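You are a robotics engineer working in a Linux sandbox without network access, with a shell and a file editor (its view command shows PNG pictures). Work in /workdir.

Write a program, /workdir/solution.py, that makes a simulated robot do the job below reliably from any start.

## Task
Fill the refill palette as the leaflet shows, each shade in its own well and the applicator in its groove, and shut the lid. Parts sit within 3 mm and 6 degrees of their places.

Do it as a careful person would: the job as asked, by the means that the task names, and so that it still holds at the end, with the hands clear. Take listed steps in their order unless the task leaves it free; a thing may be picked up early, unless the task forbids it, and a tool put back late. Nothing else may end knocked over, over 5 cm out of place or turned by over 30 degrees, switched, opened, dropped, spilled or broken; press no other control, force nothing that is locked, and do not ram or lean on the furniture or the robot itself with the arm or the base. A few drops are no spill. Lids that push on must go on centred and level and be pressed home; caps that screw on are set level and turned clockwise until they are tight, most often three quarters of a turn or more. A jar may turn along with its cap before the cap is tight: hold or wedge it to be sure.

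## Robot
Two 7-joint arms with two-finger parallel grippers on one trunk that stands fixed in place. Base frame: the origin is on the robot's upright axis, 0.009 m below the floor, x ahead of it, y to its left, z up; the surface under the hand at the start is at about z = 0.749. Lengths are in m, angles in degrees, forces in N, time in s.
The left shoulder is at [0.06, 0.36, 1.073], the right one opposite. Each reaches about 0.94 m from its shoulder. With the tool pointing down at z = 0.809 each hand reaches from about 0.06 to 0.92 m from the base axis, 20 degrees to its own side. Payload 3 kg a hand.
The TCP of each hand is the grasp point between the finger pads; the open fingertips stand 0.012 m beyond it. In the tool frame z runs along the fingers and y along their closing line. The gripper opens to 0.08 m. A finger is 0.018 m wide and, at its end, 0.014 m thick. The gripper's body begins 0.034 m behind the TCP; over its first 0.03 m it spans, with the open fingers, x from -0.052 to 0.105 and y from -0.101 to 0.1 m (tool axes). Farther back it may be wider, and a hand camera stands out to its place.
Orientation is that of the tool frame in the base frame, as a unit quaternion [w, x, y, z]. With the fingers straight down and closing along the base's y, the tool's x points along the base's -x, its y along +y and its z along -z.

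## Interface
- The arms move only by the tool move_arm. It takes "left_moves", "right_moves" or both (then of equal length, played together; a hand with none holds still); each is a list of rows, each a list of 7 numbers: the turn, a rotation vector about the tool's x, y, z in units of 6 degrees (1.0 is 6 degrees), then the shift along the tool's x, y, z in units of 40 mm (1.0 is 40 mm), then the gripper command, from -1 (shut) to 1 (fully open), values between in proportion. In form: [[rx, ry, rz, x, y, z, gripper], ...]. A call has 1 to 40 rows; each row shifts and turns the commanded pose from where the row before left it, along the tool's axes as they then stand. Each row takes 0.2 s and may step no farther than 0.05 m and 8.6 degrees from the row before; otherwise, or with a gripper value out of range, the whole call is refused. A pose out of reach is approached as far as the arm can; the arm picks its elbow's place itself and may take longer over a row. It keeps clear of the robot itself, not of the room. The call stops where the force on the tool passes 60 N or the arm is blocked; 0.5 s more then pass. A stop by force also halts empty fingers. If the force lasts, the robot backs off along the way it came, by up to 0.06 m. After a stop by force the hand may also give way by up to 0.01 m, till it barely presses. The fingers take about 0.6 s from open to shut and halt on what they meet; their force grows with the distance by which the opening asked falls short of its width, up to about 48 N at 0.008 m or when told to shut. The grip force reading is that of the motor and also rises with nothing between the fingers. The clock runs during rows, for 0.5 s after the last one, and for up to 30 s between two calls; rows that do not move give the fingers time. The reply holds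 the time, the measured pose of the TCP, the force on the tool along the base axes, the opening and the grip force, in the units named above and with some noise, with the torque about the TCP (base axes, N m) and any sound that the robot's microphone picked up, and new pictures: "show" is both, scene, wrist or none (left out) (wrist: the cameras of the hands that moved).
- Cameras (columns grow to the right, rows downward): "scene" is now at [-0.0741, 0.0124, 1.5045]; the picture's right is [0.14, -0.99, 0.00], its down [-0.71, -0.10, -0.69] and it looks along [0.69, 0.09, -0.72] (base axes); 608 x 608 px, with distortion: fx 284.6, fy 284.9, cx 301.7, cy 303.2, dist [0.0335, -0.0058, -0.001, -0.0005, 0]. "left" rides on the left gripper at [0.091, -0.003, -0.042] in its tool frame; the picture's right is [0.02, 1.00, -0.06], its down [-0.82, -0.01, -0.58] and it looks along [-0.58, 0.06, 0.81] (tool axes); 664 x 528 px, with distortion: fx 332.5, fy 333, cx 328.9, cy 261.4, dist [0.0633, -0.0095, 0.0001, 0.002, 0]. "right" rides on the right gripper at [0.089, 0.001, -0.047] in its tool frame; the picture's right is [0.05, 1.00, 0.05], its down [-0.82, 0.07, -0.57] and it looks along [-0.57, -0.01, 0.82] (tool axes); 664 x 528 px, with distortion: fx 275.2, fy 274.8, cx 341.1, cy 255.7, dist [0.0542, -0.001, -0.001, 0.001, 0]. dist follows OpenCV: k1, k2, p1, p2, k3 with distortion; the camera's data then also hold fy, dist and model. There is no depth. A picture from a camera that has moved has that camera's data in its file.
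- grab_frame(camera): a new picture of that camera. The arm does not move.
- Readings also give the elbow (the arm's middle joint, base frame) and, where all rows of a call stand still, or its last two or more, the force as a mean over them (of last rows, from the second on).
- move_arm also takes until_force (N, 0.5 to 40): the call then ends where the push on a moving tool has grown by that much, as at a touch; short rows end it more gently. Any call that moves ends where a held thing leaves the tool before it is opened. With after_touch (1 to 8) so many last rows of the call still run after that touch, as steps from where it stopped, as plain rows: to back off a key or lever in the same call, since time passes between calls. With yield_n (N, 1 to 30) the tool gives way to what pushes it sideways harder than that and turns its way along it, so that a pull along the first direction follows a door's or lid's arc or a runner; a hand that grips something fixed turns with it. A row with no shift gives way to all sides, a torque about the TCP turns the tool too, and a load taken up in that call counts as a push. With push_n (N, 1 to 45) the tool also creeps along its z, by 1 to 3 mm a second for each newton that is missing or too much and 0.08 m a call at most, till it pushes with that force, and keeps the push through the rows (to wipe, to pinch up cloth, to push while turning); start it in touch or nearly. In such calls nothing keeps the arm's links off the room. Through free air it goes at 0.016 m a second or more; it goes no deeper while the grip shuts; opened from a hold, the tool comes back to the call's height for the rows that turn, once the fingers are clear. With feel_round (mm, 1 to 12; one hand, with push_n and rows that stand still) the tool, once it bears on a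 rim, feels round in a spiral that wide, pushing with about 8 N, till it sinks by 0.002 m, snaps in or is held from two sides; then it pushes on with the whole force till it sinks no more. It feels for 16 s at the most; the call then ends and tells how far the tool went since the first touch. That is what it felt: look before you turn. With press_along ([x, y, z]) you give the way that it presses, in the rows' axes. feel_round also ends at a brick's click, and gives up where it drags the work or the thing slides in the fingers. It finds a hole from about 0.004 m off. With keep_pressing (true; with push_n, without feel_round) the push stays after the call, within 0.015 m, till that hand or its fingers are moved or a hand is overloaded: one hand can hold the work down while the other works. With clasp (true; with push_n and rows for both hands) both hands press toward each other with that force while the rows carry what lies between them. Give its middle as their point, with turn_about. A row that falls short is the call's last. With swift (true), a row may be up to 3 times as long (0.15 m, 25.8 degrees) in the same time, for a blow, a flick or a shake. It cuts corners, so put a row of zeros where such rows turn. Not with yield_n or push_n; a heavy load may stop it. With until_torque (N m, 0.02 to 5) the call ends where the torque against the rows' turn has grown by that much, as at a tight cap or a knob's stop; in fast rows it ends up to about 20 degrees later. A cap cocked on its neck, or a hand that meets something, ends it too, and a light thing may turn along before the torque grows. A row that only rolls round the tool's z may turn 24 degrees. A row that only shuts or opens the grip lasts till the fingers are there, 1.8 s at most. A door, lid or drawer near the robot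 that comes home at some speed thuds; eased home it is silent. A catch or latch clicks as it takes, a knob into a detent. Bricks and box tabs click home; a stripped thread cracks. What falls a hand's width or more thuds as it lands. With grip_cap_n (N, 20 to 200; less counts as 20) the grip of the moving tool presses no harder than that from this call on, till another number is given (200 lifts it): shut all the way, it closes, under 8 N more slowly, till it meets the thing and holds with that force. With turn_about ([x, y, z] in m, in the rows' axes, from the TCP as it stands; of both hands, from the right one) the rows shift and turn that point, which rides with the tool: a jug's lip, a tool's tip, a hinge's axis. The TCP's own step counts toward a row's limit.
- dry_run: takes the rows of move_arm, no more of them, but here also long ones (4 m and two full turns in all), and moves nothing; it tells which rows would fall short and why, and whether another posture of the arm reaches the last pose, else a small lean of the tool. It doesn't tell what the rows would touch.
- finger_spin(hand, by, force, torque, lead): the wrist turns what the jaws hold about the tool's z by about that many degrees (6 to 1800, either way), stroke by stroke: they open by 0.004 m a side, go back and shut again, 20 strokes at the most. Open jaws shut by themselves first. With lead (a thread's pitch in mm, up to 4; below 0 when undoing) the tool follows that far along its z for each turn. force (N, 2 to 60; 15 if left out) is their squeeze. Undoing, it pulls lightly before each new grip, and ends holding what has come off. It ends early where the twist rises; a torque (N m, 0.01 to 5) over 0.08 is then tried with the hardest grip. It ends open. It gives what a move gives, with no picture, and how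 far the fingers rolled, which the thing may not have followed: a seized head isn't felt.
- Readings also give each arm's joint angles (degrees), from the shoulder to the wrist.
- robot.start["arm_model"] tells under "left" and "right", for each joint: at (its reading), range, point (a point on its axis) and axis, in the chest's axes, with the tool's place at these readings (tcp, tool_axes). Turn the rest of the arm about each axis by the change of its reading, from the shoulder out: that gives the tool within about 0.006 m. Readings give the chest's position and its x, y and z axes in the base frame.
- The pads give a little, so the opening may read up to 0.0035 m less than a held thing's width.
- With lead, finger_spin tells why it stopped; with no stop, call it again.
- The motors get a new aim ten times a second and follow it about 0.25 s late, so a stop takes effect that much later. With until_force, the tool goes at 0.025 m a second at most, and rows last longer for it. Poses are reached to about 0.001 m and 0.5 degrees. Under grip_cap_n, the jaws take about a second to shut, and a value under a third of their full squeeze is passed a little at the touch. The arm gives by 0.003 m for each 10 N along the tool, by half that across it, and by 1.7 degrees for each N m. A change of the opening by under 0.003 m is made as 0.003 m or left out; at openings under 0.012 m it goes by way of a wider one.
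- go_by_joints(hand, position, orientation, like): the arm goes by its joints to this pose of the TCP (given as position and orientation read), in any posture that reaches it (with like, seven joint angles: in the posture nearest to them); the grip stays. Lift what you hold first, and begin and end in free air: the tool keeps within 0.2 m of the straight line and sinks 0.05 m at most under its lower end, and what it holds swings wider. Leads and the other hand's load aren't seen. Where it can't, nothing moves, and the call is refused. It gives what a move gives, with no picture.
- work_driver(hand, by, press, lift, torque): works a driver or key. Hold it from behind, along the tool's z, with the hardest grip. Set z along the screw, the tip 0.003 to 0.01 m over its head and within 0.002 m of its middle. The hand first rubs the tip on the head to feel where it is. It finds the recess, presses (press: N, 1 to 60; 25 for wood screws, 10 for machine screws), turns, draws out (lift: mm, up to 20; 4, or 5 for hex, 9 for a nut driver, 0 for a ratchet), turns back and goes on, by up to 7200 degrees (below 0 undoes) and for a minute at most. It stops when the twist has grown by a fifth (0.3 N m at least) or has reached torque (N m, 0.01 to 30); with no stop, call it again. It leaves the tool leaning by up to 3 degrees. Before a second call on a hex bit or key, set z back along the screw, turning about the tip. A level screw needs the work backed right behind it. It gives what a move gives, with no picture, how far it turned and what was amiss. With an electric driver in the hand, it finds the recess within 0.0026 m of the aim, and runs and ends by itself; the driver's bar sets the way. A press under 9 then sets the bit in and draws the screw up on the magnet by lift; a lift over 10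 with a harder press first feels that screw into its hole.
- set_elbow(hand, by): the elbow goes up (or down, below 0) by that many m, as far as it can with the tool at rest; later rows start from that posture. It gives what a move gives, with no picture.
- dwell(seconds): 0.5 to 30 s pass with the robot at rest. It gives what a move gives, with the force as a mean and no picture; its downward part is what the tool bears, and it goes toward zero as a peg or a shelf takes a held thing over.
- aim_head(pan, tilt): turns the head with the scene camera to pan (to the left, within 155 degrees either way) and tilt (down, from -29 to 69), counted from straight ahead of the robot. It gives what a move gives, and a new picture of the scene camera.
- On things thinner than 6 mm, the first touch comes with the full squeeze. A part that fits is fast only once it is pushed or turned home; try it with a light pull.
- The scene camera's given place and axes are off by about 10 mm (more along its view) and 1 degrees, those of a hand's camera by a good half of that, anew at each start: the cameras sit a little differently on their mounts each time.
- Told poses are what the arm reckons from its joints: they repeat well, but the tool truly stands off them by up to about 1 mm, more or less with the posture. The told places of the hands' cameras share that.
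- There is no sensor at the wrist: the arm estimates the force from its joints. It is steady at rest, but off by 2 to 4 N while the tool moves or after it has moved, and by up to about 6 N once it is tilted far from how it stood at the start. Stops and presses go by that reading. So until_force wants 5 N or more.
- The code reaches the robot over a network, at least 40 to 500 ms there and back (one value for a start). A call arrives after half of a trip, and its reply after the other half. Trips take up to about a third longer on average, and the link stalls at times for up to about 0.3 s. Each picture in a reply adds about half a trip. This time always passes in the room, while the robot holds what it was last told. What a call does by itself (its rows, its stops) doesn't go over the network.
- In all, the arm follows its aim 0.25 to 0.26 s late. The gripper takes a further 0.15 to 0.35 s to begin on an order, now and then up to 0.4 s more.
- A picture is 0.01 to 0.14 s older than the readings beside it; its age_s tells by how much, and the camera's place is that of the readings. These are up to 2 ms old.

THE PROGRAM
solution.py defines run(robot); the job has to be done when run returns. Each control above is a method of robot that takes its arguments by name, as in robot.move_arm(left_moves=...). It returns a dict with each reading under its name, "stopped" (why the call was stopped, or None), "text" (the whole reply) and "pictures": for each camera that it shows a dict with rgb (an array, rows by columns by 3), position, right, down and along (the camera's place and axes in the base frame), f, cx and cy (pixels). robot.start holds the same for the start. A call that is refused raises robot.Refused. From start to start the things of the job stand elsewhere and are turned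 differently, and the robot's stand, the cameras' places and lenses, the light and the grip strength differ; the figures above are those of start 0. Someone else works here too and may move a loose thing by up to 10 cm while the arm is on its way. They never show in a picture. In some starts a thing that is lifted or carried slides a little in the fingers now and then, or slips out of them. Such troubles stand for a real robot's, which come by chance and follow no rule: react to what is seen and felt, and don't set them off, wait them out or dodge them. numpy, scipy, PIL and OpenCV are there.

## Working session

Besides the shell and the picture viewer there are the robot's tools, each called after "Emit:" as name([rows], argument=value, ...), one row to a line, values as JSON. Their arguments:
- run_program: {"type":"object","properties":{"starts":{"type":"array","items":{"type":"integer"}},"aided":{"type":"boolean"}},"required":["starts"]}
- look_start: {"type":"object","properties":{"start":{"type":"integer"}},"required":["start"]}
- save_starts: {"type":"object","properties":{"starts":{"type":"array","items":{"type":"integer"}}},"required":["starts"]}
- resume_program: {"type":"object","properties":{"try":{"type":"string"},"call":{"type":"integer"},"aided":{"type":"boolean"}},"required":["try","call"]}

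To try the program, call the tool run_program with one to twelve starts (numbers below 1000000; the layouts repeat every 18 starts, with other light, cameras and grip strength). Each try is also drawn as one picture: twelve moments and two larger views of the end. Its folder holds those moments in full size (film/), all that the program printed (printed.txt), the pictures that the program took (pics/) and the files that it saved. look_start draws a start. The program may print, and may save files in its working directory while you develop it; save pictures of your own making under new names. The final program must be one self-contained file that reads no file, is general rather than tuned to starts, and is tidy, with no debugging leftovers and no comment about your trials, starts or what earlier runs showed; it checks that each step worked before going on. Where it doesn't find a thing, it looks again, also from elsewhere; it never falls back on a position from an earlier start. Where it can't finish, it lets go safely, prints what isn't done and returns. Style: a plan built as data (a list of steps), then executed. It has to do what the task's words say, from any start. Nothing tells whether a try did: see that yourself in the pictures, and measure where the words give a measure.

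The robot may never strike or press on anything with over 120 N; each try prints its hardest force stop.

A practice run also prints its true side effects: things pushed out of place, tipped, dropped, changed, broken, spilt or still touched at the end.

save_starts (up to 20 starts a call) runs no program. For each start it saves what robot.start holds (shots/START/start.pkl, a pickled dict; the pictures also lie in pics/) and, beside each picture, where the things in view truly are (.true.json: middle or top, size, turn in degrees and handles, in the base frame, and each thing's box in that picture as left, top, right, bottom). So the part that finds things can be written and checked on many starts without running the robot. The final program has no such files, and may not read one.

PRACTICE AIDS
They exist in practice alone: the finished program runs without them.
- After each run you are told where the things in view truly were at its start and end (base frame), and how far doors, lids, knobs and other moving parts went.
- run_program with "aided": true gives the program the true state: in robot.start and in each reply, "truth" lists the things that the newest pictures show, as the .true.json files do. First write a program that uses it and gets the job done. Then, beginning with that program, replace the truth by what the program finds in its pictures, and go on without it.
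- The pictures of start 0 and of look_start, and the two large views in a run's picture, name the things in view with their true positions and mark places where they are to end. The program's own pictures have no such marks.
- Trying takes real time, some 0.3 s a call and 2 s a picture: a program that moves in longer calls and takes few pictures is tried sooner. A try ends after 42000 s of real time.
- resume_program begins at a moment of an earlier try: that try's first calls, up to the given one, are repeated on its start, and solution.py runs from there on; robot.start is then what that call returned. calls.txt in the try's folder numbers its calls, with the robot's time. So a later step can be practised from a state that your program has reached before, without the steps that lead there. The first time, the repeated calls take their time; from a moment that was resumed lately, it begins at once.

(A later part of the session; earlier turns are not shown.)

```bash
cd /workdir && wc -l src/*.py && cat src/g_job.py
```

```text
  256 src/a_geometry.py
  451 src/b_arm.py
  176 src/c_view.py
  137 src/d_palette.py
   56 src/e_leaflet.py
  240 src/f_parts.py
  435 src/g_job.py
 1751 total
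# ---------------------------------------------------------------- the steps

LID_WIDE, LID_AJAR = 137, 10
SEAT_HOVER = 18 * MM


class Job:
    """The robot, what it knows so far, and the steps that it can take."""

    def __init__(self, robot):
        self.robot = robot
        self.arms = [Arm(robot, "left"), Arm(robot, "right")]
        self.scene = None
        self.overview = []
        self.checked = self.latched = False
        self.attempt = 0

    # -- looking

    def nearest_arm(self, point):
        return min(self.arms, key=lambda arm: np.linalg.norm(point[:3] - arm.shoulder))

    def park(self, but=None):
        for arm in self.arms:
            if arm is not but and np.linalg.norm(arm.pose[:3] - arm.rest[:3]) > 0.02:
                if self.scene:
                    travel(self.scene, arm, arm.rest)
                else:
                    arm.move([raised(arm.pose, max(arm.rest[2] - arm.pose[2], 0)), arm.rest])

    def look_at(self, arm, points, wishes, gap=14 * MM):
        """Views of points, one for each wish: the hand's yaw and the camera's place from them in its axes."""
        self.park(but=arm)
        if not arm.load:
            arm.aperture = FULL_OPENING
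        views = []
        for yaw, *place in wishes:
            yaw += wrapped(50 * self.attempt, 150)
            eye = carried(frame(*points.mean(0), yaw=yaw), [place])[0]
            travel(self.scene, arm, viewpoint(self.scene, arm, points, eye, yaw, views, gap))
            views.append(arm.look())
        return views

    def look_at_palette(self, arm, wishes=((-25, -0.11, 0, 0.19), (30, -0.11, 0, 0.19)), gap=14 * MM):
        bearing = arm.bearing(self.scene.palette)
        points = carried(frames(self.scene.palette), rim_points(BASE_HALF, 40 * MM)[0])
        return self.look_at(arm, points, [(bearing + turn * arm.side, *place) for turn, *place in wishes], gap)

    def see_palette(self, arm):
        """Look at the palette and note where it and its lid stand; gives the views."""
        views = self.look_at_palette(arm)
        if not track_palette(self.scene, views):
            raise Setback("the palette is not to be seen")
        self.scene.lid = lid_angle(self.scene, views)
        if self.scene.lid is None:
            raise Setback("the lid is not to be seen")
        return views

    def look_at_part(self, arm, part, yaw):
        """Three close views, far enough apart to tell a part's height."""
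        points = carried(frames(part.pose), rim_points(self.scene.half(part), 20 * MM)[0])
        height = 0.11 + 0.6 * part.shape.half[0]
        places = (-0.1, 0, height - 0.02), (-0.035, 0.06, height), (-0.035, -0.06, height)
        return self.look_at(arm, points, [(yaw, *place) for place in places])

    def locate(self, part, views):
        """Note a part's exact pose and how it lies, from close views."""
        part.lose(part.pose)
        share, pose, lie = measure_part(self.scene, views, part)
        if share < 0.6:
            raise Setback(f"{part} is no longer where it was")
        part.pose, part.lie = pose, lie

    # -- getting to know the table

    def find_things(self):
        """From high up, find the palette and the leaflet roughly."""
        self.park()
        views = []
        for arm in self.arms:
            shift = carried(frame(yaw=100 * self.attempt), [[0.07 * bool(self.attempt), 0, 0]])[0]
            arm.move([np.append([0.55, 0.14 * arm.side, 1.10] + shift, [0, 0, 0])])
            views.append(arm.look())
            arm.move([arm.rest])
        views.append(View(self.robot.aim_head(pan=0, tilt=42)["pictures"]["scene"]))
        scene = next(filter(None, map(find_palette, views)), None)
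        if not scene:
            raise Setback("the palette is not to be seen")
        for kind, shape in ("eyeshadow", ROUND), ("oblong refill", OBLONG):
            scene.parts += [Part(f"{kind} {number}", shape, seat) for number, seat in enumerate(shape.seats, 1)]
        scene.parts.append(Part("applicator", STICK, STICK.seats[0]))
        scene.leaflet = leaflet_frame(scene, search_leaflet(scene, views))
        self.scene, self.overview = scene, views

    def calibrate_hand(self, arm):
        """Look at the palette from all round, to learn its exact place and how the camera sits."""
        scene, sightings = self.scene, []
        high = [(0, -0.13, 0, 0.25), (-65, -0.11, 0.04, 0.25), (60, -0.11, 0, 0.25)]
        low = [(0, -0.12, 0, 0.13), (-130, -0.09, 0, 0.18)]
        for wishes, gap in (high, 30 * MM), (low, 25 * MM):
            views = self.look_at_palette(arm, wishes, gap)
            sightings += filter(None, [sight_palette(scene, view)[0] for view in views])
            if len(sightings) < 3 or calibrate(scene, arm, sightings) < 0.7:
                raise Setback("the pictures of the palette don't agree")
            scene.lid = lid_angle(scene, [edges.view for edges in sightings])
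        if scene.lid is None:
            raise Setback("the lid is not to be seen")
        if not scene.height_felt:
            self.stand_over(arm, [-9 * MM, -21 * MM, 45 * MM], 20 * MM)
            self.palette_stays(arm)
            height = self.feel_down(arm, 70 * MM)
            arm.back_off(45 * MM)
            self.palette_stays(arm)
            scene.palette[2], scene.height_felt = height, True
            calibrate(scene, arm, sightings)
        arm.white = known_median([palette_white(scene, edges.view) for edges in sightings])

    def palette_stays(self, arm):
        _, pose = sight_palette(self.scene, arm.look())
        if pose is None or np.linalg.norm(pose[:2] - self.scene.palette[:2]) > 15 * MM:
            raise Setback("the palette is no longer where it was")

    def stand_over(self, arm, spot, opening):
        """Bring the fingertips to a spot in the palette's frame, side by side along its front."""
        scene = self.scene
        tips = frames(scene.palette) @ frame(*np.multiply(spot, scene.scale))
        poses = arm.poses_for(np.array([tips @ frame(lean_x=lean, yaw=yaw) @ frame(z=FINGERTIP)
                                        for lean, yaw in product((0, -12, 12), (90, -90))]))
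        pose, _ = first_free(replace(scene, lid=scene.lid * (scene.lid > 45)), arm, poses, tilt_of(poses) / 3,
                             opening, 4 * MM)
        if pose is None:
            raise Setback(f"the {arm.name} hand can't get to the palette")
        self.park(but=arm)
        arm.aperture = opening
        travel(scene, arm, pose)
        arm.grip(opening)

    @staticmethod
    def feel_down(arm, depth):
        """Go down up to a touch; gives the height of the fingertips there."""
        if not arm.move([raised(arm.pose, -depth)], FEELING, feel=LIGHT_TOUCH):
            raise Setback("the fingers met nothing")
        return carried(frames(arm.pose), arm.fingers(arm.opening))[:, 2].min() - 0.5 * MM

    def read_leaflet(self):
        """Note each seat's colour from the leaflet's drawing of the filled palette."""
        scene = self.scene
        yaw = poses_of(scene.leaflet)[5] + 90
        sheet = carried(scene.leaflet, rim_points(LEAFLET_HALF * 0.8, 0.1)[0])
        drawing = carried(scene.leaflet, DRAWING_CENTRE + rim_points(BASE_HALF * DRAWING_SCALE, 0.04)[0])
        arm = self.nearest_arm(drawing.mean(0))
        views = self.look_at(arm, sheet, [(yaw, -0.3, 0, 0.26)], 30 * MM)
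        values = trace_leaflet(scene, views[0], search_leaflet(scene, views + self.overview))
        if values is None:
            raise Setback("the leaflet is not to be seen")
        scene.leaflet, scene.leaflet_scale = leaflet_frame(scene, values), values[4]
        views = self.look_at(arm, drawing, [(yaw + turn, -0.11, 0, 0.2) for turn in (-10, 25, 60)], 20 * MM)
        traced = [(view, trace_leaflet(scene, view, values)) for view in views]
        readings = [drawn_colours(scene, view, fit) for view, fit in traced if fit is not None]
        if len(readings) < 2:
            raise Setback("the drawing is not to be seen")
        colours = real_colour(known_median(np.concatenate(readings, 1), 1))
        gaps = colour_gap(colours[:-1, None], colours[:-1]) + np.eye(len(colours) - 1)
        if not gaps.min() > 0.15:
            raise Setback("the shades in the drawing can't be told apart")
        for part, colour in zip(scene.parts, colours):
            part.colour = colour

    def find_parts(self):
        """Look for the parts whose place isn't known: near where they were, or else all over the table."""
        scene = self.scene
        places = [part.last_place for part in scene.parts if part.pose is None]
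        if self.attempt == 0 and all(place is not None for place in places):
            spots, reach, height = [place[:2] for place in places], 0.11, 0.22
            area = np.min(spots, 0) - 0.16, np.max(spots, 0) + 0.16
        else:
            sides = (0.25, -0.25) if self.attempt == 0 else (0.42, 0.21, 0, -0.21, -0.42)
            spots = [(x, scene.palette[1] + side) for side in sides for x in (0.58, 0.78)]
            reach, height, area = 0.12, 0.27, WORK_AREA
        views = []
        for spot in spots:
            points = rim_points((reach, reach), reach)[0] + [*spot, scene.palette[2]]
            arm = self.nearest_arm(points.mean(0))
            views += self.look_at(arm, points, [(arm.bearing(spot) + turn, -0.14, 0, height) for turn in (-20, 20)])
        identify(scene, search_parts(scene, views, area))
        missing = [part.name for part in scene.parts if part.pose is None]
        if missing:
            raise Setback("not found: " + ", ".join(missing))

    # -- moving parts

    def take(self, part, planner):
        """Pick a part up in the way that the planner finds; gives that way."""
        scene = self.scene
        transfer = planner(scene, self.arms, part)
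        if transfer:
            self.locate(part, self.look_at_part(transfer.arm, part, transfer.pick[5]))
            transfer = planner(scene, [transfer.arm], part) or planner(scene, self.arms, part)
        if not transfer:
            raise Setback("there is no room to take it")
        arm, pick = transfer.arm, transfer.pick
        self.park(but=arm)
        arm.grip(transfer.opening)
        travel(scene, arm, raised(pick, HOVER))
        arm.settle(raised(pick, HOVER))
        lying = part.pose
        if shift_seen(scene, [arm.look()], part, frames(lying)) > 3.5 * MM:
            part.lose(lying)
            raise Setback("it is no longer where it was")
        part.lose(lying)
        part.failed_grips.append(pick[5])
        if arm.move([raised(pick, -1.5 * MM)], 2 * FEELING, feel=LIGHT_TOUCH):
            short = max(arm.pose[2] + MM - pick[2], 0)
            if short > 4.5 * MM:
                raise Setback("the fingers met something on their way down")
            transfer.held = np.linalg.inv(frames(raised(pick, short))) @ frames(pick) @ transfer.held
            pick = raised(pick, short)
            arm.back_off(3 * MM)
        arm.settle(pick)
        arm.grip(0)
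        if not arm.holds(transfer.width):
            raise Setback("the fingers did not close on it")
        part.failed_grips.pop()
        arm.load, arm.load_frame, arm.picked_at = part, transfer.held, pick
        arm.move([raised(pick, 14 * MM)], SLOW)
        if tilt_of(lying) == 0 and not scene.over_base(lying[:3], 20 * MM):
            scene.free_spots.append(raised(lying[:3], -scene.half(part)[2]))
        return transfer

    def set_down(self, arm, pose):
        """Lower the load to a pose or up to a touch, let go and rise."""
        part = arm.load
        arm.move([pose], FEELING, feel=LIGHT_TOUCH)
        arm.grip(arm.opening + MM + RELEASE_PLAY)
        arm.load = None
        part.lose(arm.pose)
        arm.move([raised(arm.pose, HOVER)], SLOW)

    def seat(self, part):
        """Put a part into its seat and see that it lies there."""
        scene = self.scene
        transfer = self.take(part, transfer_to_seat)
        arm, place = transfer.arm, transfer.place
        in_palette = np.linalg.inv(frames(scene.palette)) @ frames(place)
        for _ in range(3):
            travel(scene, arm, raised(place, SEAT_HOVER))
            if not track_palette(scene, [arm.look()]):
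                self.see_palette(arm)
            place = arm.poses_for(frames(scene.palette) @ in_palette)
            if np.linalg.norm(raised(place, SEAT_HOVER)[:3] - arm.pose[:3]) < 8 * MM:
                break
        else:
            raise Setback("the palette does not stay in its place")
        arm.settle(raised(place, WELL_DEPTH + 3 * MM))
        self.set_down(arm, place)
        self.confirm_seated(arm, part, place[5])

    def confirm_seated(self, arm, part, yaw):
        scene = self.scene
        part.seated, part.pose = False, poses_of(scene.seat_frame(part))
        views = self.look_at_part(arm, part, yaw)
        track_palette(scene, views)
        part.seated = lies_in_seat(scene, views, part)
        if not part.seated:
            self.locate(part, views)
            raise Setback(f"{part} does not lie flat in its seat")

    def set_aside(self, part):
        """Lay a part down where it is easy to get at; unless it lies face up, turn it on by a quarter."""
        transfer = self.take(part, transfer_aside)
        travel(self.scene, transfer.arm, raised(transfer.place, SEAT_HOVER))
        self.set_down(transfer.arm, transfer.place)
        note_laid_aside(part, transfer)

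    def check_filling(self):
        """See that every seat holds its own part."""
        arm = self.nearest_arm(self.scene.palette)
        views = self.see_palette(arm)
        for part in self.scene.parts:
            if shift_seen(self.scene, views, part, self.scene.seat_frame(part)) > 2 * MM:
                self.confirm_seated(arm, part, arm.bearing(self.scene.palette))
        self.checked = True

    # -- the lid

    def swing_lid(self, goal):
        """Turn the lid to an angle by its tab, gripping anew where the wrist runs out."""
        scene = self.scene
        width = 2 * TAB_HALF_WIDTH * scene.scale
        self.see_palette(self.nearest_arm(scene.palette))
        while abs(scene.lid - goal) > 4 and max(scene.lid, goal) > LID_AJAR:
            swing = best_swing(scene, self.arms, goal)
            if not swing:
                raise Setback("there is no room to take the lid's tab")
            arm = swing.arm
            self.park(but=arm)
            arm.grip(width + TAB_PLAY)
            travel(scene, arm, swing.entry)
            arm.settle(swing.entry)
            arm.settle(swing.arc[0])
            arm.grip(0)
            if not arm.holds(width):
                raise Setback("the fingers did not close on the tab")
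            arm.move(swing.arc, SLOW)
            scene.lid = swing.angle
            arm.grip(width + TAB_PLAY)
            arm.move([swing.leave], SLOW)
            self.see_palette(arm)
            if abs(scene.lid - swing.angle) > 10:
                raise Setback("the lid did not follow the hand")

    def press_lid(self):
        """Press on the lid's front edge, ever harder, till it clicks, and feel that it stays down."""
        scene = self.scene
        arm = self.nearest_arm(scene.palette)
        self.stand_over(arm, [0, HINGE - LID_LENGTH + 3 * MM, 56 * MM], 0)
        self.feel_down(arm, 50 * MM)
        for force in 12, 22, 32, 40, 45, 45:
            arm.send([arm.row()] * 8, push_n=force)
            if "click" in arm.reply["text"]:
                break
        arm.back_off(30 * MM)
        height = self.feel_down(arm, 40 * MM) - scene.palette[2]
        arm.back_off(40 * MM)
        if height > LID_HEIGHT * scene.scale + 2 * MM:
            raise Setback("the lid springs back")
        scene.lid, self.latched = 0, True

    def let_go(self):
        """After a setback: put back what is held, and bring the hands clear."""
        for arm in self.arms:
            if arm.load and arm.opening > 4 * MM:
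                arm.send([arm.row()] * 4)
            if arm.load and arm.opening > 4 * MM:
                travel(self.scene, arm, raised(arm.picked_at, SEAT_HOVER))
                self.set_down(arm, arm.picked_at)
            if arm.load:
                arm.load.lose(arm.pose)
                arm.load = None
            if self.scene and arm.pose[2] < self.scene.table + 0.2:
                if arm.aperture == 0 and arm.opening > 4 * MM:
                    arm.grip(min(arm.opening + 8 * MM, FULL_OPENING))
                if gap_to(self.scene.lid_solids(self.scene.lid), arm.hull(arm.pose, arm.opening)) < 10 * MM or arm.pose[2] < self.scene.table + 50 * MM:
                    arm.back_off(HOVER)


# ---------------------------------------------------------------- the plan

MOST_ATTEMPTS = 8


@dataclass(frozen=True)
class Step:
    """One of the job's steps with its arguments."""
    action: object
    arguments: tuple = ()

    def __str__(self):
        return " ".join([self.action.__name__.replace("_", " "), *map(str, self.arguments)])


def next_move(scene, arms, parts, moved):
    """The next thing to do with one of the parts, as (lid angle, action, part, transfer); None without any."""
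    angles = [scene.lid] + [angle for angle in (LID_WIDE, 105, 90, 70) if abs(angle - scene.lid) > 6]
    for action, planner in (Job.seat, transfer_to_seat), (Job.set_aside, transfer_aside):
        for angle, part in product(angles, parts):
            if action is Job.seat or part.lie is not FACE_UP or part not in moved:
                transfer = planner(replace(scene, lid=angle), arms, part)
                if transfer:
                    return angle, action, part, transfer
    return None


def plan_filling(scene, arms):
    """Steps that seat the parts in the leaflet's order, worked out on a copy of the scene."""
    draft = replace(scene, parts=[replace(part) for part in scene.parts], free_spots=list(scene.free_spots))
    steps, moved = [], []
    for shape in ROUND, OBLONG, STICK:
        while waiting := [part for part in draft.parts if part.shape is shape and not part.seated]:
            waiting.sort(key=lambda part: (not draft.over_base(part.pose[:3]), -part.pose[1]))
            move = next_move(draft, arms, waiting, moved)
            if not move:
                return steps + [Step(Job.seat, (scene.parts[draft.parts.index(waiting[0])],))]
            angle, action, part, transfer = move
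            if angle != draft.lid:
                steps.append(Step(Job.swing_lid, (angle,)))
            steps.append(Step(action, (scene.parts[draft.parts.index(part)],)))
            moved.append(part)
            draft.lid, part.seated = angle, action is Job.seat
            note_laid_aside(part, transfer)
    return steps + [Step(Job.check_filling), Step(Job.swing_lid, (LID_AJAR,)), Step(Job.press_lid)]


def make_plan(job):
    """The steps that are left, as far as they can be planned from what is known."""
    scene = job.scene
    if not scene or scene.parts[0].colour is None:
        steps = [] if scene else [Step(Job.find_things)]
        steps += [Step(Job.calibrate_hand, (arm,)) for arm in job.arms if arm.white is None]
        return steps + [Step(Job.read_leaflet), Step(Job.find_parts)]
    if any(part.pose is None for part in scene.parts):
        return [Step(Job.find_parts)]
    if not job.checked:
        return plan_filling(scene, job.arms)
    return [] if job.latched else [Step(Job.swing_lid, (LID_AJAR,)), Step(Job.press_lid)]


def attempt(job, step):
    """Take a step; tells whether it worked."""
    try:
        step.action(job, *step.arguments)
    except (Setback, job.robot.Refused) as setback:
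        print(f"{step}: {setback}")
        return False
    return True


def run(robot):
    job = Job(robot)
    failures = Counter()
    while max(failures.values(), default=0) < MOST_ATTEMPTS and (plan := make_plan(job)):
        for step in plan:
            job.attempt = failures[step]
            if not attempt(job, step):
                failures[step] += 1
                any(attempt(job, Step(Job.let_go)) for _ in range(3))
                break
            if step.action is Job.find_parts:
                del failures[step]
    attempt(job, Step(Job.park))
    if job.latched:
        print("The palette is filled and its lid is shut.")
    else:
        unseated = [part.name for part in job.scene.parts if not part.seated] if job.scene else ["all parts"]
        print("Not done: the lid is not shut" + (f"; not seated: {', '.join(unseated)}." if unseated else "."))
```

```bash
cd /workdir && cat src/f_parts.py
```

```text
# ---------------------------------------------------------------- finding the parts

HANDLE_HALF_LENGTH = 34 * MM
TIP_DISTANCE = 41 * MM
BOARD = 6 * MM
RIM = 0.7 * MM
LEAST_SHINE = 0.02
COLOUR_PLAY = 0.7
LEVEL_SPREAD = 4 * MM, 4 * MM, 0.1 * MM, 0, 0, 6
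STANDING_SPREAD = 3 * MM, 3 * MM, 1.5 * MM, 0, 0, 6
FREE_SPREAD = 4 * MM, 4 * MM, 3 * MM, 8, 8, 6


def real_colour(drawn):
    """A part's colour against the palette, from its paler colour against the leaflet's paper."""
    return 1.6 * drawn - 0.2 * drawn.mean(-1, keepdims=True) + 0.13


def face_outline(scene, shape):
    """The outline of a pan's shade, or of the top of the applicator's handle, in the part's frame."""
    half = np.minimum(shape.half, HANDLE_HALF_LENGTH) * scene.scale
    points, outward = rim_points(half - RIM, 2 * MM, shape is ROUND)
    return points + [0, 0, half[2] - 0.3 * MM], outward


def outline_in(view, scene, shape, matrix):
    """What shows of a part as an edge: a lying pan's rim, both ends of a standing one, or the handle's contour."""
    points, outward = face_outline(scene, shape)
    eye = within(matrix, view.camera[:3, 3])
    if shape is STICK:
        return handle_contour(scene, matrix, eye)
    if matrix[2, 2] > 0.5:
        return points, outward
    points, outward = np.vstack([points, points * [1, 1, -1]]), np.vstack([outward, outward])
    shown = (((eye - points) * outward).sum(1) > 0) | (eye[2] / points[:, 2] > 1)
    return points[shown], outward[shown]


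def handle_contour(scene, matrix, eye):
    """The contour of the black handle from an eye in its frame; in the groove, the shadow there adds to it."""
    top, outward = face_outline(scene, STICK)
    ends = outward[:, :1] != 0
    low = top * np.where(ends, [1, 0.5, 0.4], [1, 1, -1])
    placed = carried(matrix, low)
    sunk = np.maximum(scene.palette[2] - placed[:, 2:], 0) * scene.over_base(placed)[:, None]
    low += sunk * ([0, 0, 1] + outward / 3)
    top_slope, low_slope = [((edge - eye) * outward).sum(1) / (eye - edge)[:, 2] for edge in (top, low)]
    contour = np.where((low_slope > top_slope)[:, None], low, top)
    weights = np.where(ends[:, 0], 3, 1)
    return np.repeat(contour, weights, 0), np.repeat(outward, weights, 0)


def face_colours(scene, views, shape, matrix):
    """The colour on top of a would-be part, and by how much it stands out; a handle needs white tips for that."""
    points, outward = face_outline(scene, shape)
    inside = carried(matrix, np.vstack([points * [0.3, 0.3, 1], points * [0.6, 0.6, 1]]))
    colour = known_median(np.vstack([view.colours(inside) - view.arm.white for view in views]))
    around = carried(matrix, points + outward * 6 * MM)
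    gaps = np.array([colour_gap(view.colours(around), known_median(view.colours(inside))) for view in views])
    gaps = np.fmax.reduce(gaps)
    contrast = np.percentile(np.append(gaps[np.isfinite(gaps)], 0), 30)
    if shape is STICK:
        tips = carried(matrix, np.array([[-1, 0, 0], [1, 0, 0]]) * TIP_DISTANCE * scene.scale)
        light = np.fmax.reduce([(view.colours(tips) - view.arm.white) @ WHITENESS for view in views])
        contrast *= not (light < colour @ WHITENESS / 2).any()
    return colour, contrast


def fit_part(scene, views, shape, matrix, spread, lie=FACE_UP):
    """A part's upright frame, drawn onto its edges by moves along and about its axes, and the share that fits."""
    spread = np.multiply(spread, [1, 1, 1, shape is not STICK, 1, shape is not ROUND or lie is not FACE_UP])
    outlines = {view: outline_in(view, scene, shape, matrix @ lie) for view in views}
    measure, reach = (rise_in_light, 5 * MM) if shape is STICK else (first_change, 3.5 * MM)
    change, share, _ = trace(outlines, measure, reach, lambda trial: matrix @ frames(trial) @ lie,
                             np.zeros(6), spread, tolerance=2)
    return matrix @ frames(change), share


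def rim_shine(scene, views, shape, matrix):
    """By how much the edge of a pan's face outshines what lies on both sides of it, in the best view."""
    shines = []
    for view in views:
        steps = np.linspace(-3.5, 3.5, 29) * MM / view.pixel_size(matrix)
        light = view.profiles(*view.across(matrix, face_outline(scene, shape)), steps) @ WHITENESS
        ridge = light[:, 6:-6].max(1) - np.maximum(light[:, :4].max(1), light[:, -4:].max(1))
        shines.append(np.percentile(np.nan_to_num(ridge), 80))
    return max(shines)


def measure_lying(scene, views, part):
    """A part that lies flat or perched near its last place: the share of its outline that fits, its pose and lie."""
    shape, place = part.shape, part.last_place[:2]
    sightings = search_parts(scene, views, (place - 18 * MM, place + 18 * MM))
    sighting = min(sightings, key=lambda option: option.doubt(part), default=None)
    if not sighting or sighting.doubt(part) > 1.4:
        return 0, None, FACE_UP
    pose = sighting.pose
    sight = np.mean([view.camera[:3, 3] for view in views], 0) - pose[:3]
    lowest = scene.table + shape.half[2] * scene.scale
    levels = [frame(*pose[:3] + sight / sight[2] * (lowest + layers * BOARD - pose[2]), yaw=pose[5])
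              for layers in range(4)]
    levels = [fit_part(scene, views, shape, level, LEVEL_SPREAD) for level in levels]
    tilted = [fit_part(scene, views, shape, level, FREE_SPREAD) for level, _ in levels]
    (level, level_share), (free, share) = [max(fits, key=lambda fit: fit[1]) for fits in (levels, tilted)]
    least_tilt = 0.75 * np.degrees(BOARD / (2 * shape.half[0]))
    matrix = level if level_share > share - 0.1 or tilt_of(poses_of(free)) < least_tilt else free
    face_up = shape is STICK or rim_shine(scene, views, shape, free) > LEAST_SHINE
    return share, poses_of(matrix), FACE_UP if face_up else FACE_DOWN


def measure_standing(scene, views, part):
    """A pan that stands on its edge near its last place: the share of its outline that fits, its pose and lie."""
    shape = part.shape
    offsets = np.vstack([plane_grid((-0.018, -0.018), (0.019, 0.019), layers * BOARD, 2 * MM).reshape(-1, 3)
                         for layers in range(3)])
    options = []
    for lie, yaw in product((ON_SIDE,) if shape is ROUND else (ON_SIDE, ON_END), range(0, 180, 10)):
        upright = frame(*part.last_place[:2], scene.table + scene.half(replace(part, lie=lie))[2], yaw=yaw)
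        scores, gaps = 0, []
        for view in views:
            outline = outline_in(view, scene, shape, upright @ lie)
            step = view.across(upright @ lie, outline)[1] * 1.3 * MM / view.pixel_size(upright)
            pixels = view.project(carried(upright @ lie, outline[0]) + offsets[:, None])
            change = colour_gap(sampled(view.colour, pixels + step), sampled(view.colour, pixels - step))
            scores += np.nan_to_num(np.tanh(change / 0.15)).mean(1)
            gaps.append(colour_gap(view.colours(upright[:3, 3] + offsets) - view.arm.white, part.colour))
        scores *= known_median(np.array(gaps)) < COLOUR_PLAY
        options.append((scores.max(), frame(*offsets[scores.argmax()]) @ upright, lie))
    options.sort(key=lambda option: -option[0])
    fits = [(*fit_part(scene, views, shape, upright, STANDING_SPREAD, lie), lie) for score, upright, lie in options[:4] if score]
    if not fits:
        return 0, None, FACE_UP
    upright, share, lie = max(fits, key=lambda fit: fit[1])
    upright = max(upright, upright @ frame(yaw=180), key=lambda way: rim_shine(scene, views, shape, way @ lie))
    return share, poses_of(upright), lie


def measure_part(scene, views, part):
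    """From close views: the share of a part's outline that fits, its exact pose, and how it lies."""
    lying = measure_lying(scene, views, part)
    if part.shape is STICK or lying[0] > 0.85:
        return lying
    return max(lying, measure_standing(scene, views, part), key=lambda option: option[0])


@dataclass
class Sighting:
    """Something with the outline of a part: how well that matches, its colour, and how it stands out."""
    shape: Shape
    pose: np.ndarray
    match: float
    colour: np.ndarray
    contrast: float

    def doubt(self, part):
        """Below 1 where this can be the part."""
        if self.shape is not part.shape or np.isnan(self.colour).any():
            return 9
        return np.linalg.norm([colour_gap(self.colour, part.colour) / 0.55, max(0.75 - self.match, 0) / 0.55,
                               max(0.15 - self.contrast, 0) / 0.1])


def edge_field(scene, views, grid):
    """The direction of colour edges on a level grid, as a doubled angle, where the views agree on it."""
    total, weights = np.zeros((*grid.shape[:2], 2), np.float32), np.full(grid.shape[:2], 1e-3, np.float32)
    for view in views:
        dy, dx = np.gradient(blurred(view.colours(grid), 0.6), axis=(0, 1))
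        xx, yy, xy = (dx * dx).sum(-1), (dy * dy).sum(-1), (dx * dy).sum(-1)
        away = view.camera[:3, 3] - grid
        weight = np.isfinite(xx + yy) * np.minimum(away[..., 2] / np.linalg.norm(away, axis=-1) ** 3, 15)
        total += np.nan_to_num(np.stack([xx - yy, 2 * xy], -1) * (weight / (xx + yy + 0.003))[..., None])
        weights += weight
    return cv2.GaussianBlur(total / weights[..., None], (0, 0), 0.7)


def search_parts(scene, views, area):
    """Sightings of whatever has the outline of a part in an area."""
    step, reach = 1.5 * MM, 27
    grids = [plane_grid(area[0] - reach * step, area[1] + reach * step, scene.palette[2] + layers * BOARD, step)
             for layers in (0, 1, 2)]
    fields = [edge_field(scene, views, grid) for grid in grids]
    grids = np.array(grids)[:, reach:-reach, reach:-reach]
    on_sheet = within(scene.leaflet, grids)
    possible = (on_sheet[..., 2] > 0) | (np.abs(on_sheet[..., 0]) > LEAFLET_HALF[0] * scene.leaflet_scale)
    possible[0] &= ~scene.over_base(grids[0], 3 * MM)
    sightings = []
    for shape, yaw_step in (ROUND, 180), (OBLONG, 10), (STICK, 4):
        points, outward = face_outline(scene, shape)
        best, layer, yaws = np.zeros((3, *possible[0].shape))
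        for yaw in range(0, 180, yaw_step):
            cells = np.rint(carried(frame(yaw=yaw), points)[:, :2] / step).astype(int) + reach
            doubled = 2 * (np.arctan2(outward[:, 1], outward[:, 0]) + np.radians(yaw))
            template = np.zeros((2 * reach + 1, 2 * reach + 1, 2), np.float32)
            np.add.at(template, (cells[:, 1], cells[:, 0]), np.column_stack([np.cos(doubled), np.sin(doubled)]))
            for index, field in enumerate(fields):
                scores = cv2.matchTemplate(field, template, cv2.TM_CCORR) * possible[index] / len(points)
                better = scores > best
                best[better], layer[better], yaws[better] = scores[better], index, yaw
        peaks = np.argwhere((best == cv2.dilate(best, np.ones((13, 13)))) & (best > 0.2))
        for row, column in sorted(peaks, key=lambda peak: -best[tuple(peak)])[:30]:
            top = grids[int(layer[row, column]), row, column]
            pose = raised([*top, 0, 0, yaws[row, column]], -ROUND.half[2] * scene.scale)
            nearest = sorted([view for view in views if np.isfinite(view.colours(top[None])).all()] or views,
                             key=lambda view: np.linalg.norm(view.camera[:3, 3] - top))[:4]
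            sightings.append(Sighting(shape, pose, best[row, column], *face_colours(scene, nearest, shape, frames(pose))))
    return sightings


def identify(scene, sightings):
    """Give the parts whose pose is not known the sightings that suit them best."""
    lost = [part for part in scene.parts if part.pose is None]
    known = [part for part in scene.parts if part.pose is not None]
    fresh = [sighting for sighting in sightings
             if not any(scene.part_solid(part).distance(sighting.pose[:3]) < 0
                        and colour_gap(sighting.colour, part.colour) < 0.4 for part in known)]
    doubts = np.ones((len(lost), len(fresh) + len(lost)))
    for (row, part), (column, sighting) in product(enumerate(lost), enumerate(fresh)):
        doubts[row, column] = sighting.doubt(part)
    for row, column in zip(*linear_sum_assignment(doubts)):
        if doubts[row, column] < 1:
            lost[row].pose = fresh[column].pose


def shift_seen(scene, views, part, matrix):
    """How far a part lies from where it should, by its farthest point; infinite if it isn't there."""
    found, share = fit_part(scene, views, part.shape, matrix, LEVEL_SPREAD, part.lie if part.standing else FACE_UP)
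    colour, _ = face_colours(scene, views, part.shape, found)
    points = face_outline(scene, part.shape)[0]
    if share > 0.45 and colour_gap(colour, part.colour) < COLOUR_PLAY:
        return np.linalg.norm(carried(found, points) - carried(matrix, points), axis=1).max()
    return np.inf


def lies_in_seat(scene, views, part):
    """Whether close views show a part in the middle of its seat and down on its floor."""
    seat = scene.seat_frame(part)
    found, share = fit_part(scene, views, part.shape, seat, FREE_SPREAD)
    colour, _ = face_colours(scene, views, part.shape, found)
    off = np.linalg.norm(found[:3, 3] - seat[:3, 3])
    return share > 0.6 and off < 2.2 * MM and colour_gap(colour, part.colour) < COLOUR_PLAY
```

```bash
cd /workdir && cat src/b_arm.py | sed -n 150,451p
```

```text
    def holds(self, width):
        return -4 * MM < self.opening - width < 2 * MM

    def look(self):
        return View(self.robot.grab_frame(camera=self.name)["pictures"][self.name], self)


# ---------------------------------------------------------------- ways and grips

TALLEST_PART = 19 * MM
HOVER = 36 * MM
PINCH_HEIGHT = 2.3 * MM
RELEASE_PLAY = 3.5 * MM
TAB_PLAY = 18 * MM


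def ways_between(start, goal):
    """Lists of waypoints from one pose to another: at several heights, straight or with a corner."""
    ends = np.array([start, goal])
    offsets = np.arange(-3, 4) * 0.06
    for lift in 0, 0.025, 0.06, 0.11, 0.17, 0.24:
        first, last = raised(ends, np.maximum(ends[:, 2].min() + lift - ends[:, 2], 0))
        yield [start, first, last, goal]
        for dx, dy, share in product(offsets, offsets, (0.5, 0, 1)):
            corner = first + (last - first) * share
            corner[:3] = (first[:3] + last[:3]) / 2 + [dx, dy, 0]
            yield [start, first, corner, last, goal]


def route(scene, arm, goal):
    """Waypoints of a short free way to the goal; a load is kept low."""
    solids = scene.obstacles(but=arm.load) + [scene.base_solid()]
    opening = max(arm.opening, arm.aperture)
    load = np.zeros((0, 3))
    if arm.load:
        half = scene.half(arm.load)
        load = carried(arm.load_frame, box_surface(-half, half, 8 * MM))

    def gaps(poses):
        return gap_to(solids, np.concatenate([arm.hull(poses, opening), carried(frames(poses), load)], -2))

    def free(way, wanted):
        for shift, turn in (0.08, 60), (0.012, 7):
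            poses = stepped(way, shift, turn)
            apart = np.linalg.norm(poses[:, None, :3] - ends[:, :3], axis=-1)
            needed = np.minimum(end_gaps + np.maximum(apart - 0.03, 0) / 4, wanted).min(1)
            if np.isinf(arm.strain(poses[apart.min(1) > 0.03])).any() or (gaps(poses) < needed).any():
                return False
        return True

    def out_from_under(end):
        for distance, direction in product(np.arange(6) * 0.03, range(0, 360, 30)):
            beside = end + np.append(frame(yaw=direction)[:3, 0] * distance, [0, 0, 0])
            above = stepped([raised(beside, 0.02), raised(beside, 0.16)], 0.02, 1)
            if gaps(above).min() > 8 * MM and free([end, beside], 4 * MM):
                return beside
        return end

    def length(way):
        legs = np.diff(way, axis=0)[:, :3] * [1, 1, 4 if arm.load else 0.5]
        return np.linalg.norm(legs, axis=1).sum() + 0.01 * len(way)

    ends = np.array([arm.pose, goal])
    end_gaps = gaps(ends) - 1.5 * MM
    detours = [[arm.pose, *way, goal] for way in ways_between(*map(out_from_under, ends))]
    ways = sorted([*ways_between(*ends), *detours], key=length)
    for wanted, way in product((4 * MM, 2 * MM) if arm.load else (12 * MM, 4 * MM), ways):
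        if free(way, wanted):
            return way[1:]
    raise Setback(f"no free way for the {arm.name} hand")


def travel(scene, arm, goal):
    """Go to a pose by a free way, halting at its corners so as not to cut them."""
    for waypoint in route(scene, arm, goal):
        change = np.abs(waypoint - arm.pose)
        if change[:3].max() > 2.5 * MM or change[3:].max() > 1.5:
            low = min(waypoint[2], arm.pose[2]) < scene.table + 0.16
            arm.move([waypoint], STEADY if low else FAST)


def first_free(scene, arm, poses, costs, opening, gap):
    """The cheapest of the poses that the hand can take, with its cost; None and infinity without one."""
    costs = costs + arm.strain(poses)
    solids = scene.obstacles()
    for index in np.argsort(costs)[:np.isfinite(costs).sum()]:
        hull = arm.hull(poses[index], opening)
        if hull[:, 2].min() > scene.table + TALLEST_PART + gap and gap_to(solids, hull, 2 * gap) > gap:
            return poses[index], costs[index]
    return None, np.inf


def viewpoint(scene, arm, points, eye, yaw, earlier, gap):
    """A pose that shows the points, near a wished place of the camera and yaw, and apart from earlier views."""
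    steps = np.arange(-4, 5) * 0.035
    offsets = np.array(list(product(steps, steps, (0, 0.035, 0.07, 0.12, 0.18))))
    outward = unit(eye[:2] - arm.shoulder[:2])
    attitudes = frames([(0, 0, 0, lean * outward[1], -lean * outward[0], yaw + turn)
                        for lean in (0, 15, 30) for turn in range(0, 360, 30)])
    eyes = np.repeat(eye + offsets, len(attitudes), 0)
    hands = np.tile(attitudes, (len(offsets), 1, 1))
    hands[:, :3, 3] = eyes - hands[:, :3, :3] @ arm.camera[:3, 3]
    right, down, depth = np.moveaxis(carried(np.linalg.inv(hands @ arm.camera), points), -1, 0)
    shown = (np.abs(right) < 0.85 * depth) & (down > -0.68 * depth) & (down < 0.3 * depth)
    poses = arm.poses_for(hands)
    costs = np.linalg.norm(eyes - eye, axis=1) / 0.035 + np.abs(wrapped(poses[:, 5] - yaw)) / 50
    costs += tilt_of(poses) / 20 + 14 * (1 - shown.mean(1))
    for view in earlier:
        costs += 6 * (np.linalg.norm(eyes[:, :2] - view.camera[:2, 3], axis=1) < 0.06)
    pose, _ = first_free(scene, arm, poses, costs, FULL_OPENING, gap)
    if pose is None:
        raise Setback(f"no place for the {arm.name} hand to look from")
    return pose


def grips_on(scene, part):
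    """The ways to hold a part: hand frames in its upright frame, as taken and as held, with widths and costs."""
    half = scene.half(part)
    turns = (90, 270) if part.standing else (0, 90, 180, 270) if part.shape is OBLONG else part.shape.turns
    shifts = [0]
    if part.shape is STICK:
        to_seat = within(frames(part.pose), scene.seat_frame(part)[:3, 3])[0] * scene.over_base(part.pose[:3])
        shifts += [side * BETWEEN_ROWS * scene.scale + np.clip(to_seat, -9 * MM, 9 * MM) for side in (-1, 1)]
    rolls = (0, -12, 12) if part.shape is STICK or tilt_of(part.pose) > 0 else (0,)
    deepest = 2 * half[2] - (3 if part.shape is STICK else 4) * MM
    depths = deepest, deepest - 2.6 * MM, max(deepest - 5 * MM, 3.3 * MM)
    taken, held, widths, costs = [], [], [], []
    for turn, shift, pitch, roll, depth in product(turns, shifts, (0, -10, 10, -20, 20, -28, 28), rolls, depths):
        pinch = frame(shift, 0, PINCH_HEIGHT, yaw=turn)
        height = half[2] - depth - PINCH_HEIGHT + abs(pitch) / 14 * MM
        hand = frame(lean_y=pitch) @ frame(z=height + FINGERTIP)
        taken.append(pinch @ frame(z=abs(roll) / 8 * MM, lean_x=roll) @ hand)
        held.append(pinch @ hand)
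        widths.append(2 * half[0 if turn % 180 == 90 else 1])
        costs.append((pitch / 12) ** 2 + abs(roll) / 3 + ((deepest - depth) / (1.5 * MM)) ** 2 + (shift / 0.02) ** 2)
    return np.array(taken), np.array(held), np.array(widths), np.array(costs)


def working_cost(scene, arm, part, poses, openings, least_gap):
    """The cost of coming down to each pose at a part; infinite where there is no room."""
    keys, inverse = np.unique(np.round(np.column_stack([poses, openings]), 5) + 0.0, axis=0, return_inverse=True)
    poses, openings = keys[:, :6], keys[:, 6]
    costs = arm.strain(poses)
    solids = scene.obstacles(but=part)
    for opening in np.unique(openings):
        chosen = np.isfinite(costs) & (openings == opening)
        hull = arm.hull(poses[chosen], opening)
        gap = np.minimum(gap_to(solids, hull), gap_to(solids, hull + [0, 0, HOVER]))
        ground = np.minimum(hull[..., 2].min(-1) - scene.table, gap_to([scene.base_solid()], hull))
        crowding = (np.maximum(7 * MM - gap, 0) / (3.5 * MM)) ** 2
        costs[chosen] += np.where((gap > least_gap) & (ground > 0.2 * MM), crowding, np.inf)
    return costs[inverse.ravel()]


def release_poses(scene, arm, matrices, floor):
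    """The hand poses of these frames, raised where the fingertips would reach under the floor."""
    poses = arm.poses_for(matrices)
    lowest = carried(matrices, arm.fingers(2 * ROUND.half[1] * scene.scale)[::3])[..., 2].min(-1)
    return raised(poses, np.maximum(floor + 0.8 * MM - lowest, 0))


@dataclass
class Transfer:
    """How one hand takes a part to a target; held is the part's frame in the hand's."""
    cost: float
    arm: Arm
    held: np.ndarray
    pick: np.ndarray
    place: np.ndarray
    width: float
    opening: float


def pick_options(scene, arm, part, taken, widths):
    """For each grip: the hand's pose, the opening to come down with, and the cost."""
    picks = arm.poses_for(frames(part.pose) @ taken)
    plays, least_gaps, extra_costs = np.array([13, 7, 4.5]) * MM, (0.5 * MM, 0.5 * MM, -MM), (0, 2, 9)
    costs = np.array([working_cost(scene, arm, part, picks, widths + play, gap) + extra
                      for play, gap, extra in zip(plays, least_gaps, extra_costs)])
    cost = costs.min(0) + (tilt_of(picks) / 25) ** 2
    for yaw in part.failed_grips:
        cost += 5 * (np.abs(wrapped(picks[:, 5] - yaw, 180)) < 35)
    return picks, widths + plays[costs.argmin(0)], cost


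def best_transfer(scene, arms, part, targets, floor):
    """The easiest way to bring a part to any of the target frames; None without one."""
    taken, held, widths, grip_costs = grips_on(scene, part)
    hands = np.array(targets) @ held[:, None]
    level = np.abs(hands[..., 2, 1]) < 0.02
    options = []
    for arm in arms:
        picks, openings, pick_costs = pick_options(scene, arm, part, taken, widths)
        grip, target = np.nonzero(np.isfinite(pick_costs)[:, None] & level & (hands[..., 2, 2] > 0.6))
        if not len(grip):
            continue
        places = release_poses(scene, arm, hands[grip, target], floor)
        costs = working_cost(scene, arm, part, places, widths[grip] + RELEASE_PLAY, -1.5 * MM)
        costs += (grip_costs + pick_costs + np.abs(picks[:, 5] - arm.pose[5]) / 150)[grip]
        costs += np.abs(places[:, 5] - picks[grip, 5]) / 120 + (tilt_of(places) / 30) ** 4
        best = costs.argmin()
        if np.isfinite(costs[best]):
            chosen = grip[best]
            options.append(Transfer(costs[best], arm, np.linalg.inv(held[chosen]), picks[chosen], places[best],
                                    widths[chosen], openings[chosen]))
    return min(options, key=lambda option: option.cost, default=None)


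def transfer_to_seat(scene, arms, part):
    """A way to bring a part to its seat; None without one, or while another part lies there."""
    seat, half = scene.seat_frame(part), scene.half(part)
    taken = gap_to(scene.part_solids(but=part), carried(seat, box_surface(-half, half, 4 * MM))) < MM
    if taken or part.lie is not FACE_UP:
        return None
    targets = [seat @ frame(yaw=turn) for turn in part.shape.turns]
    return (best_transfer(scene, arms, part, targets, scene.palette[2])
            or best_transfer(scene, arms, part, targets, scene.palette[2] + WELL_DEPTH * scene.scale))


def aside_frames(scene, part):
    """Ways to let a part go at the origin: level if it lies face up, else tipped so that it topples on by a quarter."""
    _, width, height = scene.half(part)
    tip = 0 if part.lie is FACE_UP else 55 if part.standing else 77
    tipped = frame(z=width * np.sin(np.radians(tip)) + height * np.cos(np.radians(tip)), lean_x=tip)
    turns = part.shape.turns if part.lie is FACE_DOWN else (0,)
    return np.array([frame(yaw=yaw) @ tipped @ frame(yaw=turn) for yaw in range(0, 360, 30) for turn in turns])


def transfer_aside(scene, arms, part):
    """A way to lay a part on a free spot near the robot; None without one."""
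    rim = box_surface((-1, -1, 0), (1, 1, 1), 1)
    rim = rim[(rim[:, 2] == 0) & rim.any(1)] * (BASE_HALF * scene.scale + 55 * MM)
    beside = carried(frames(scene.palette), rim) * [1, 1, 0] + [0, 0, scene.table]
    solids = scene.lid_solids(None) + scene.leaflet_solids() + scene.part_solids(but=part) + [scene.base_solid()]
    column = np.outer(np.arange(12) * 0.01, [0, 0, 1])
    room = min(scene.half(part)[0] + 25 * MM, 50 * MM)

    def remoteness(spot):
        return max(np.linalg.norm(spot - arm.shoulder) for arm in arms)

    for spot in sorted(scene.free_spots, key=remoteness)[:3] + sorted(beside, key=remoteness):
        if gap_to(solids, spot + column, 2 * room) > room:
            transfer = best_transfer(scene, arms, part, frame(*spot) @ aside_frames(scene, part), spot[2])
            if transfer:
                return transfer
    return None


def note_laid_aside(part, transfer):
    """Note where and how a part comes to lie when it is let go at the end of a transfer."""
    released = frames(transfer.place) @ transfer.held
    part.pose = poses_of(released)
    if part.lie is not FACE_UP:
        part.pose[5] = np.degrees(np.arctan2(part.pose[4], part.pose[3]))
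        part.lie = FACE_UP if part.standing else ON_SIDE
    part.pose[3:5] = 0


@dataclass
class Swing:
    """How a hand holds the lid by the ends of its tab and turns with it to an angle."""
    cost: float
    arm: Arm
    angle: float
    entry: np.ndarray
    arc: np.ndarray
    leave: np.ndarray


def tab_grip(scene, arm, pitch, yaw):
    """The hand's frame in the lid's, with the fingers beside the tab and just clear of the lid."""
    grip = frame(z=TAB_HEIGHT * scene.scale) @ frame(lean_x=pitch, yaw=yaw) @ frame(z=2 * MM)
    points = carried(grip, arm.fingers(0))
    level = (points[:, 2] > -2 * MM) & (points[:, 2] < LID_HEIGHT * scene.scale + 3 * MM)
    return frame(y=-LID_LENGTH * scene.scale - 2 * MM - points[level, 1].max()) @ grip


def best_swing(scene, arms, goal):
    """The easiest way to swing the lid toward an angle, as far as one grip goes; None without one."""
    angles = np.linspace(scene.lid, goal, int(abs(goal - scene.lid) / 4) + 2)
    hinges = np.array([scene.lid_frame(angle) for angle in angles])
    solids = scene.leaflet_solids() + scene.part_solids() + [scene.base_solid()]
    opening = 2 * TAB_HALF_WIDTH * scene.scale + TAB_PLAY
    options = []
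    for arm, pitch, yaw in product(arms, range(0, 181, 10), (90, -90)):
        grip = tab_grip(scene, arm, pitch, yaw)
        held, clear = poses = arm.poses_for(np.array([hinges @ grip, hinges @ grip @ frame(z=40 * MM)]))
        costs = (arm.strain(poses) + (tilt_of(poses) / 45) ** 4).max(0)
        costs[(tilt_of(held) > 64) | (np.abs(held[:, 5] - held[0, 5]) > 90)] = np.inf
        count = np.isfinite(np.maximum.accumulate(costs)).sum()
        if count < 2:
            continue
        hull = arm.hull(poses[:, :count], opening)
        gaps = np.minimum(gap_to(solids, hull), hull[..., 2].min(-1) - scene.table - 6 * MM).min(0)
        gaps = np.minimum(gaps, gap_to(scene.lid_solids(scene.lid), arm.bulk(held[0])))
        costs = costs[:count] + np.where(gaps > 6 * MM, np.maximum(18 * MM - gaps, 0) / (4 * MM), np.inf)
        for last, cost in enumerate(np.maximum.accumulate(costs)):
            left = abs(goal - angles[last])
            if np.isfinite(cost) and (left == 0 or last >= 4):
                cost += left / 3 + 3 * (left > 0)
                options.append(Swing(cost, arm, angles[last], clear[0], held[:last + 1], clear[last]))
    return min(options, key=lambda option: option.cost, default=None)
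```

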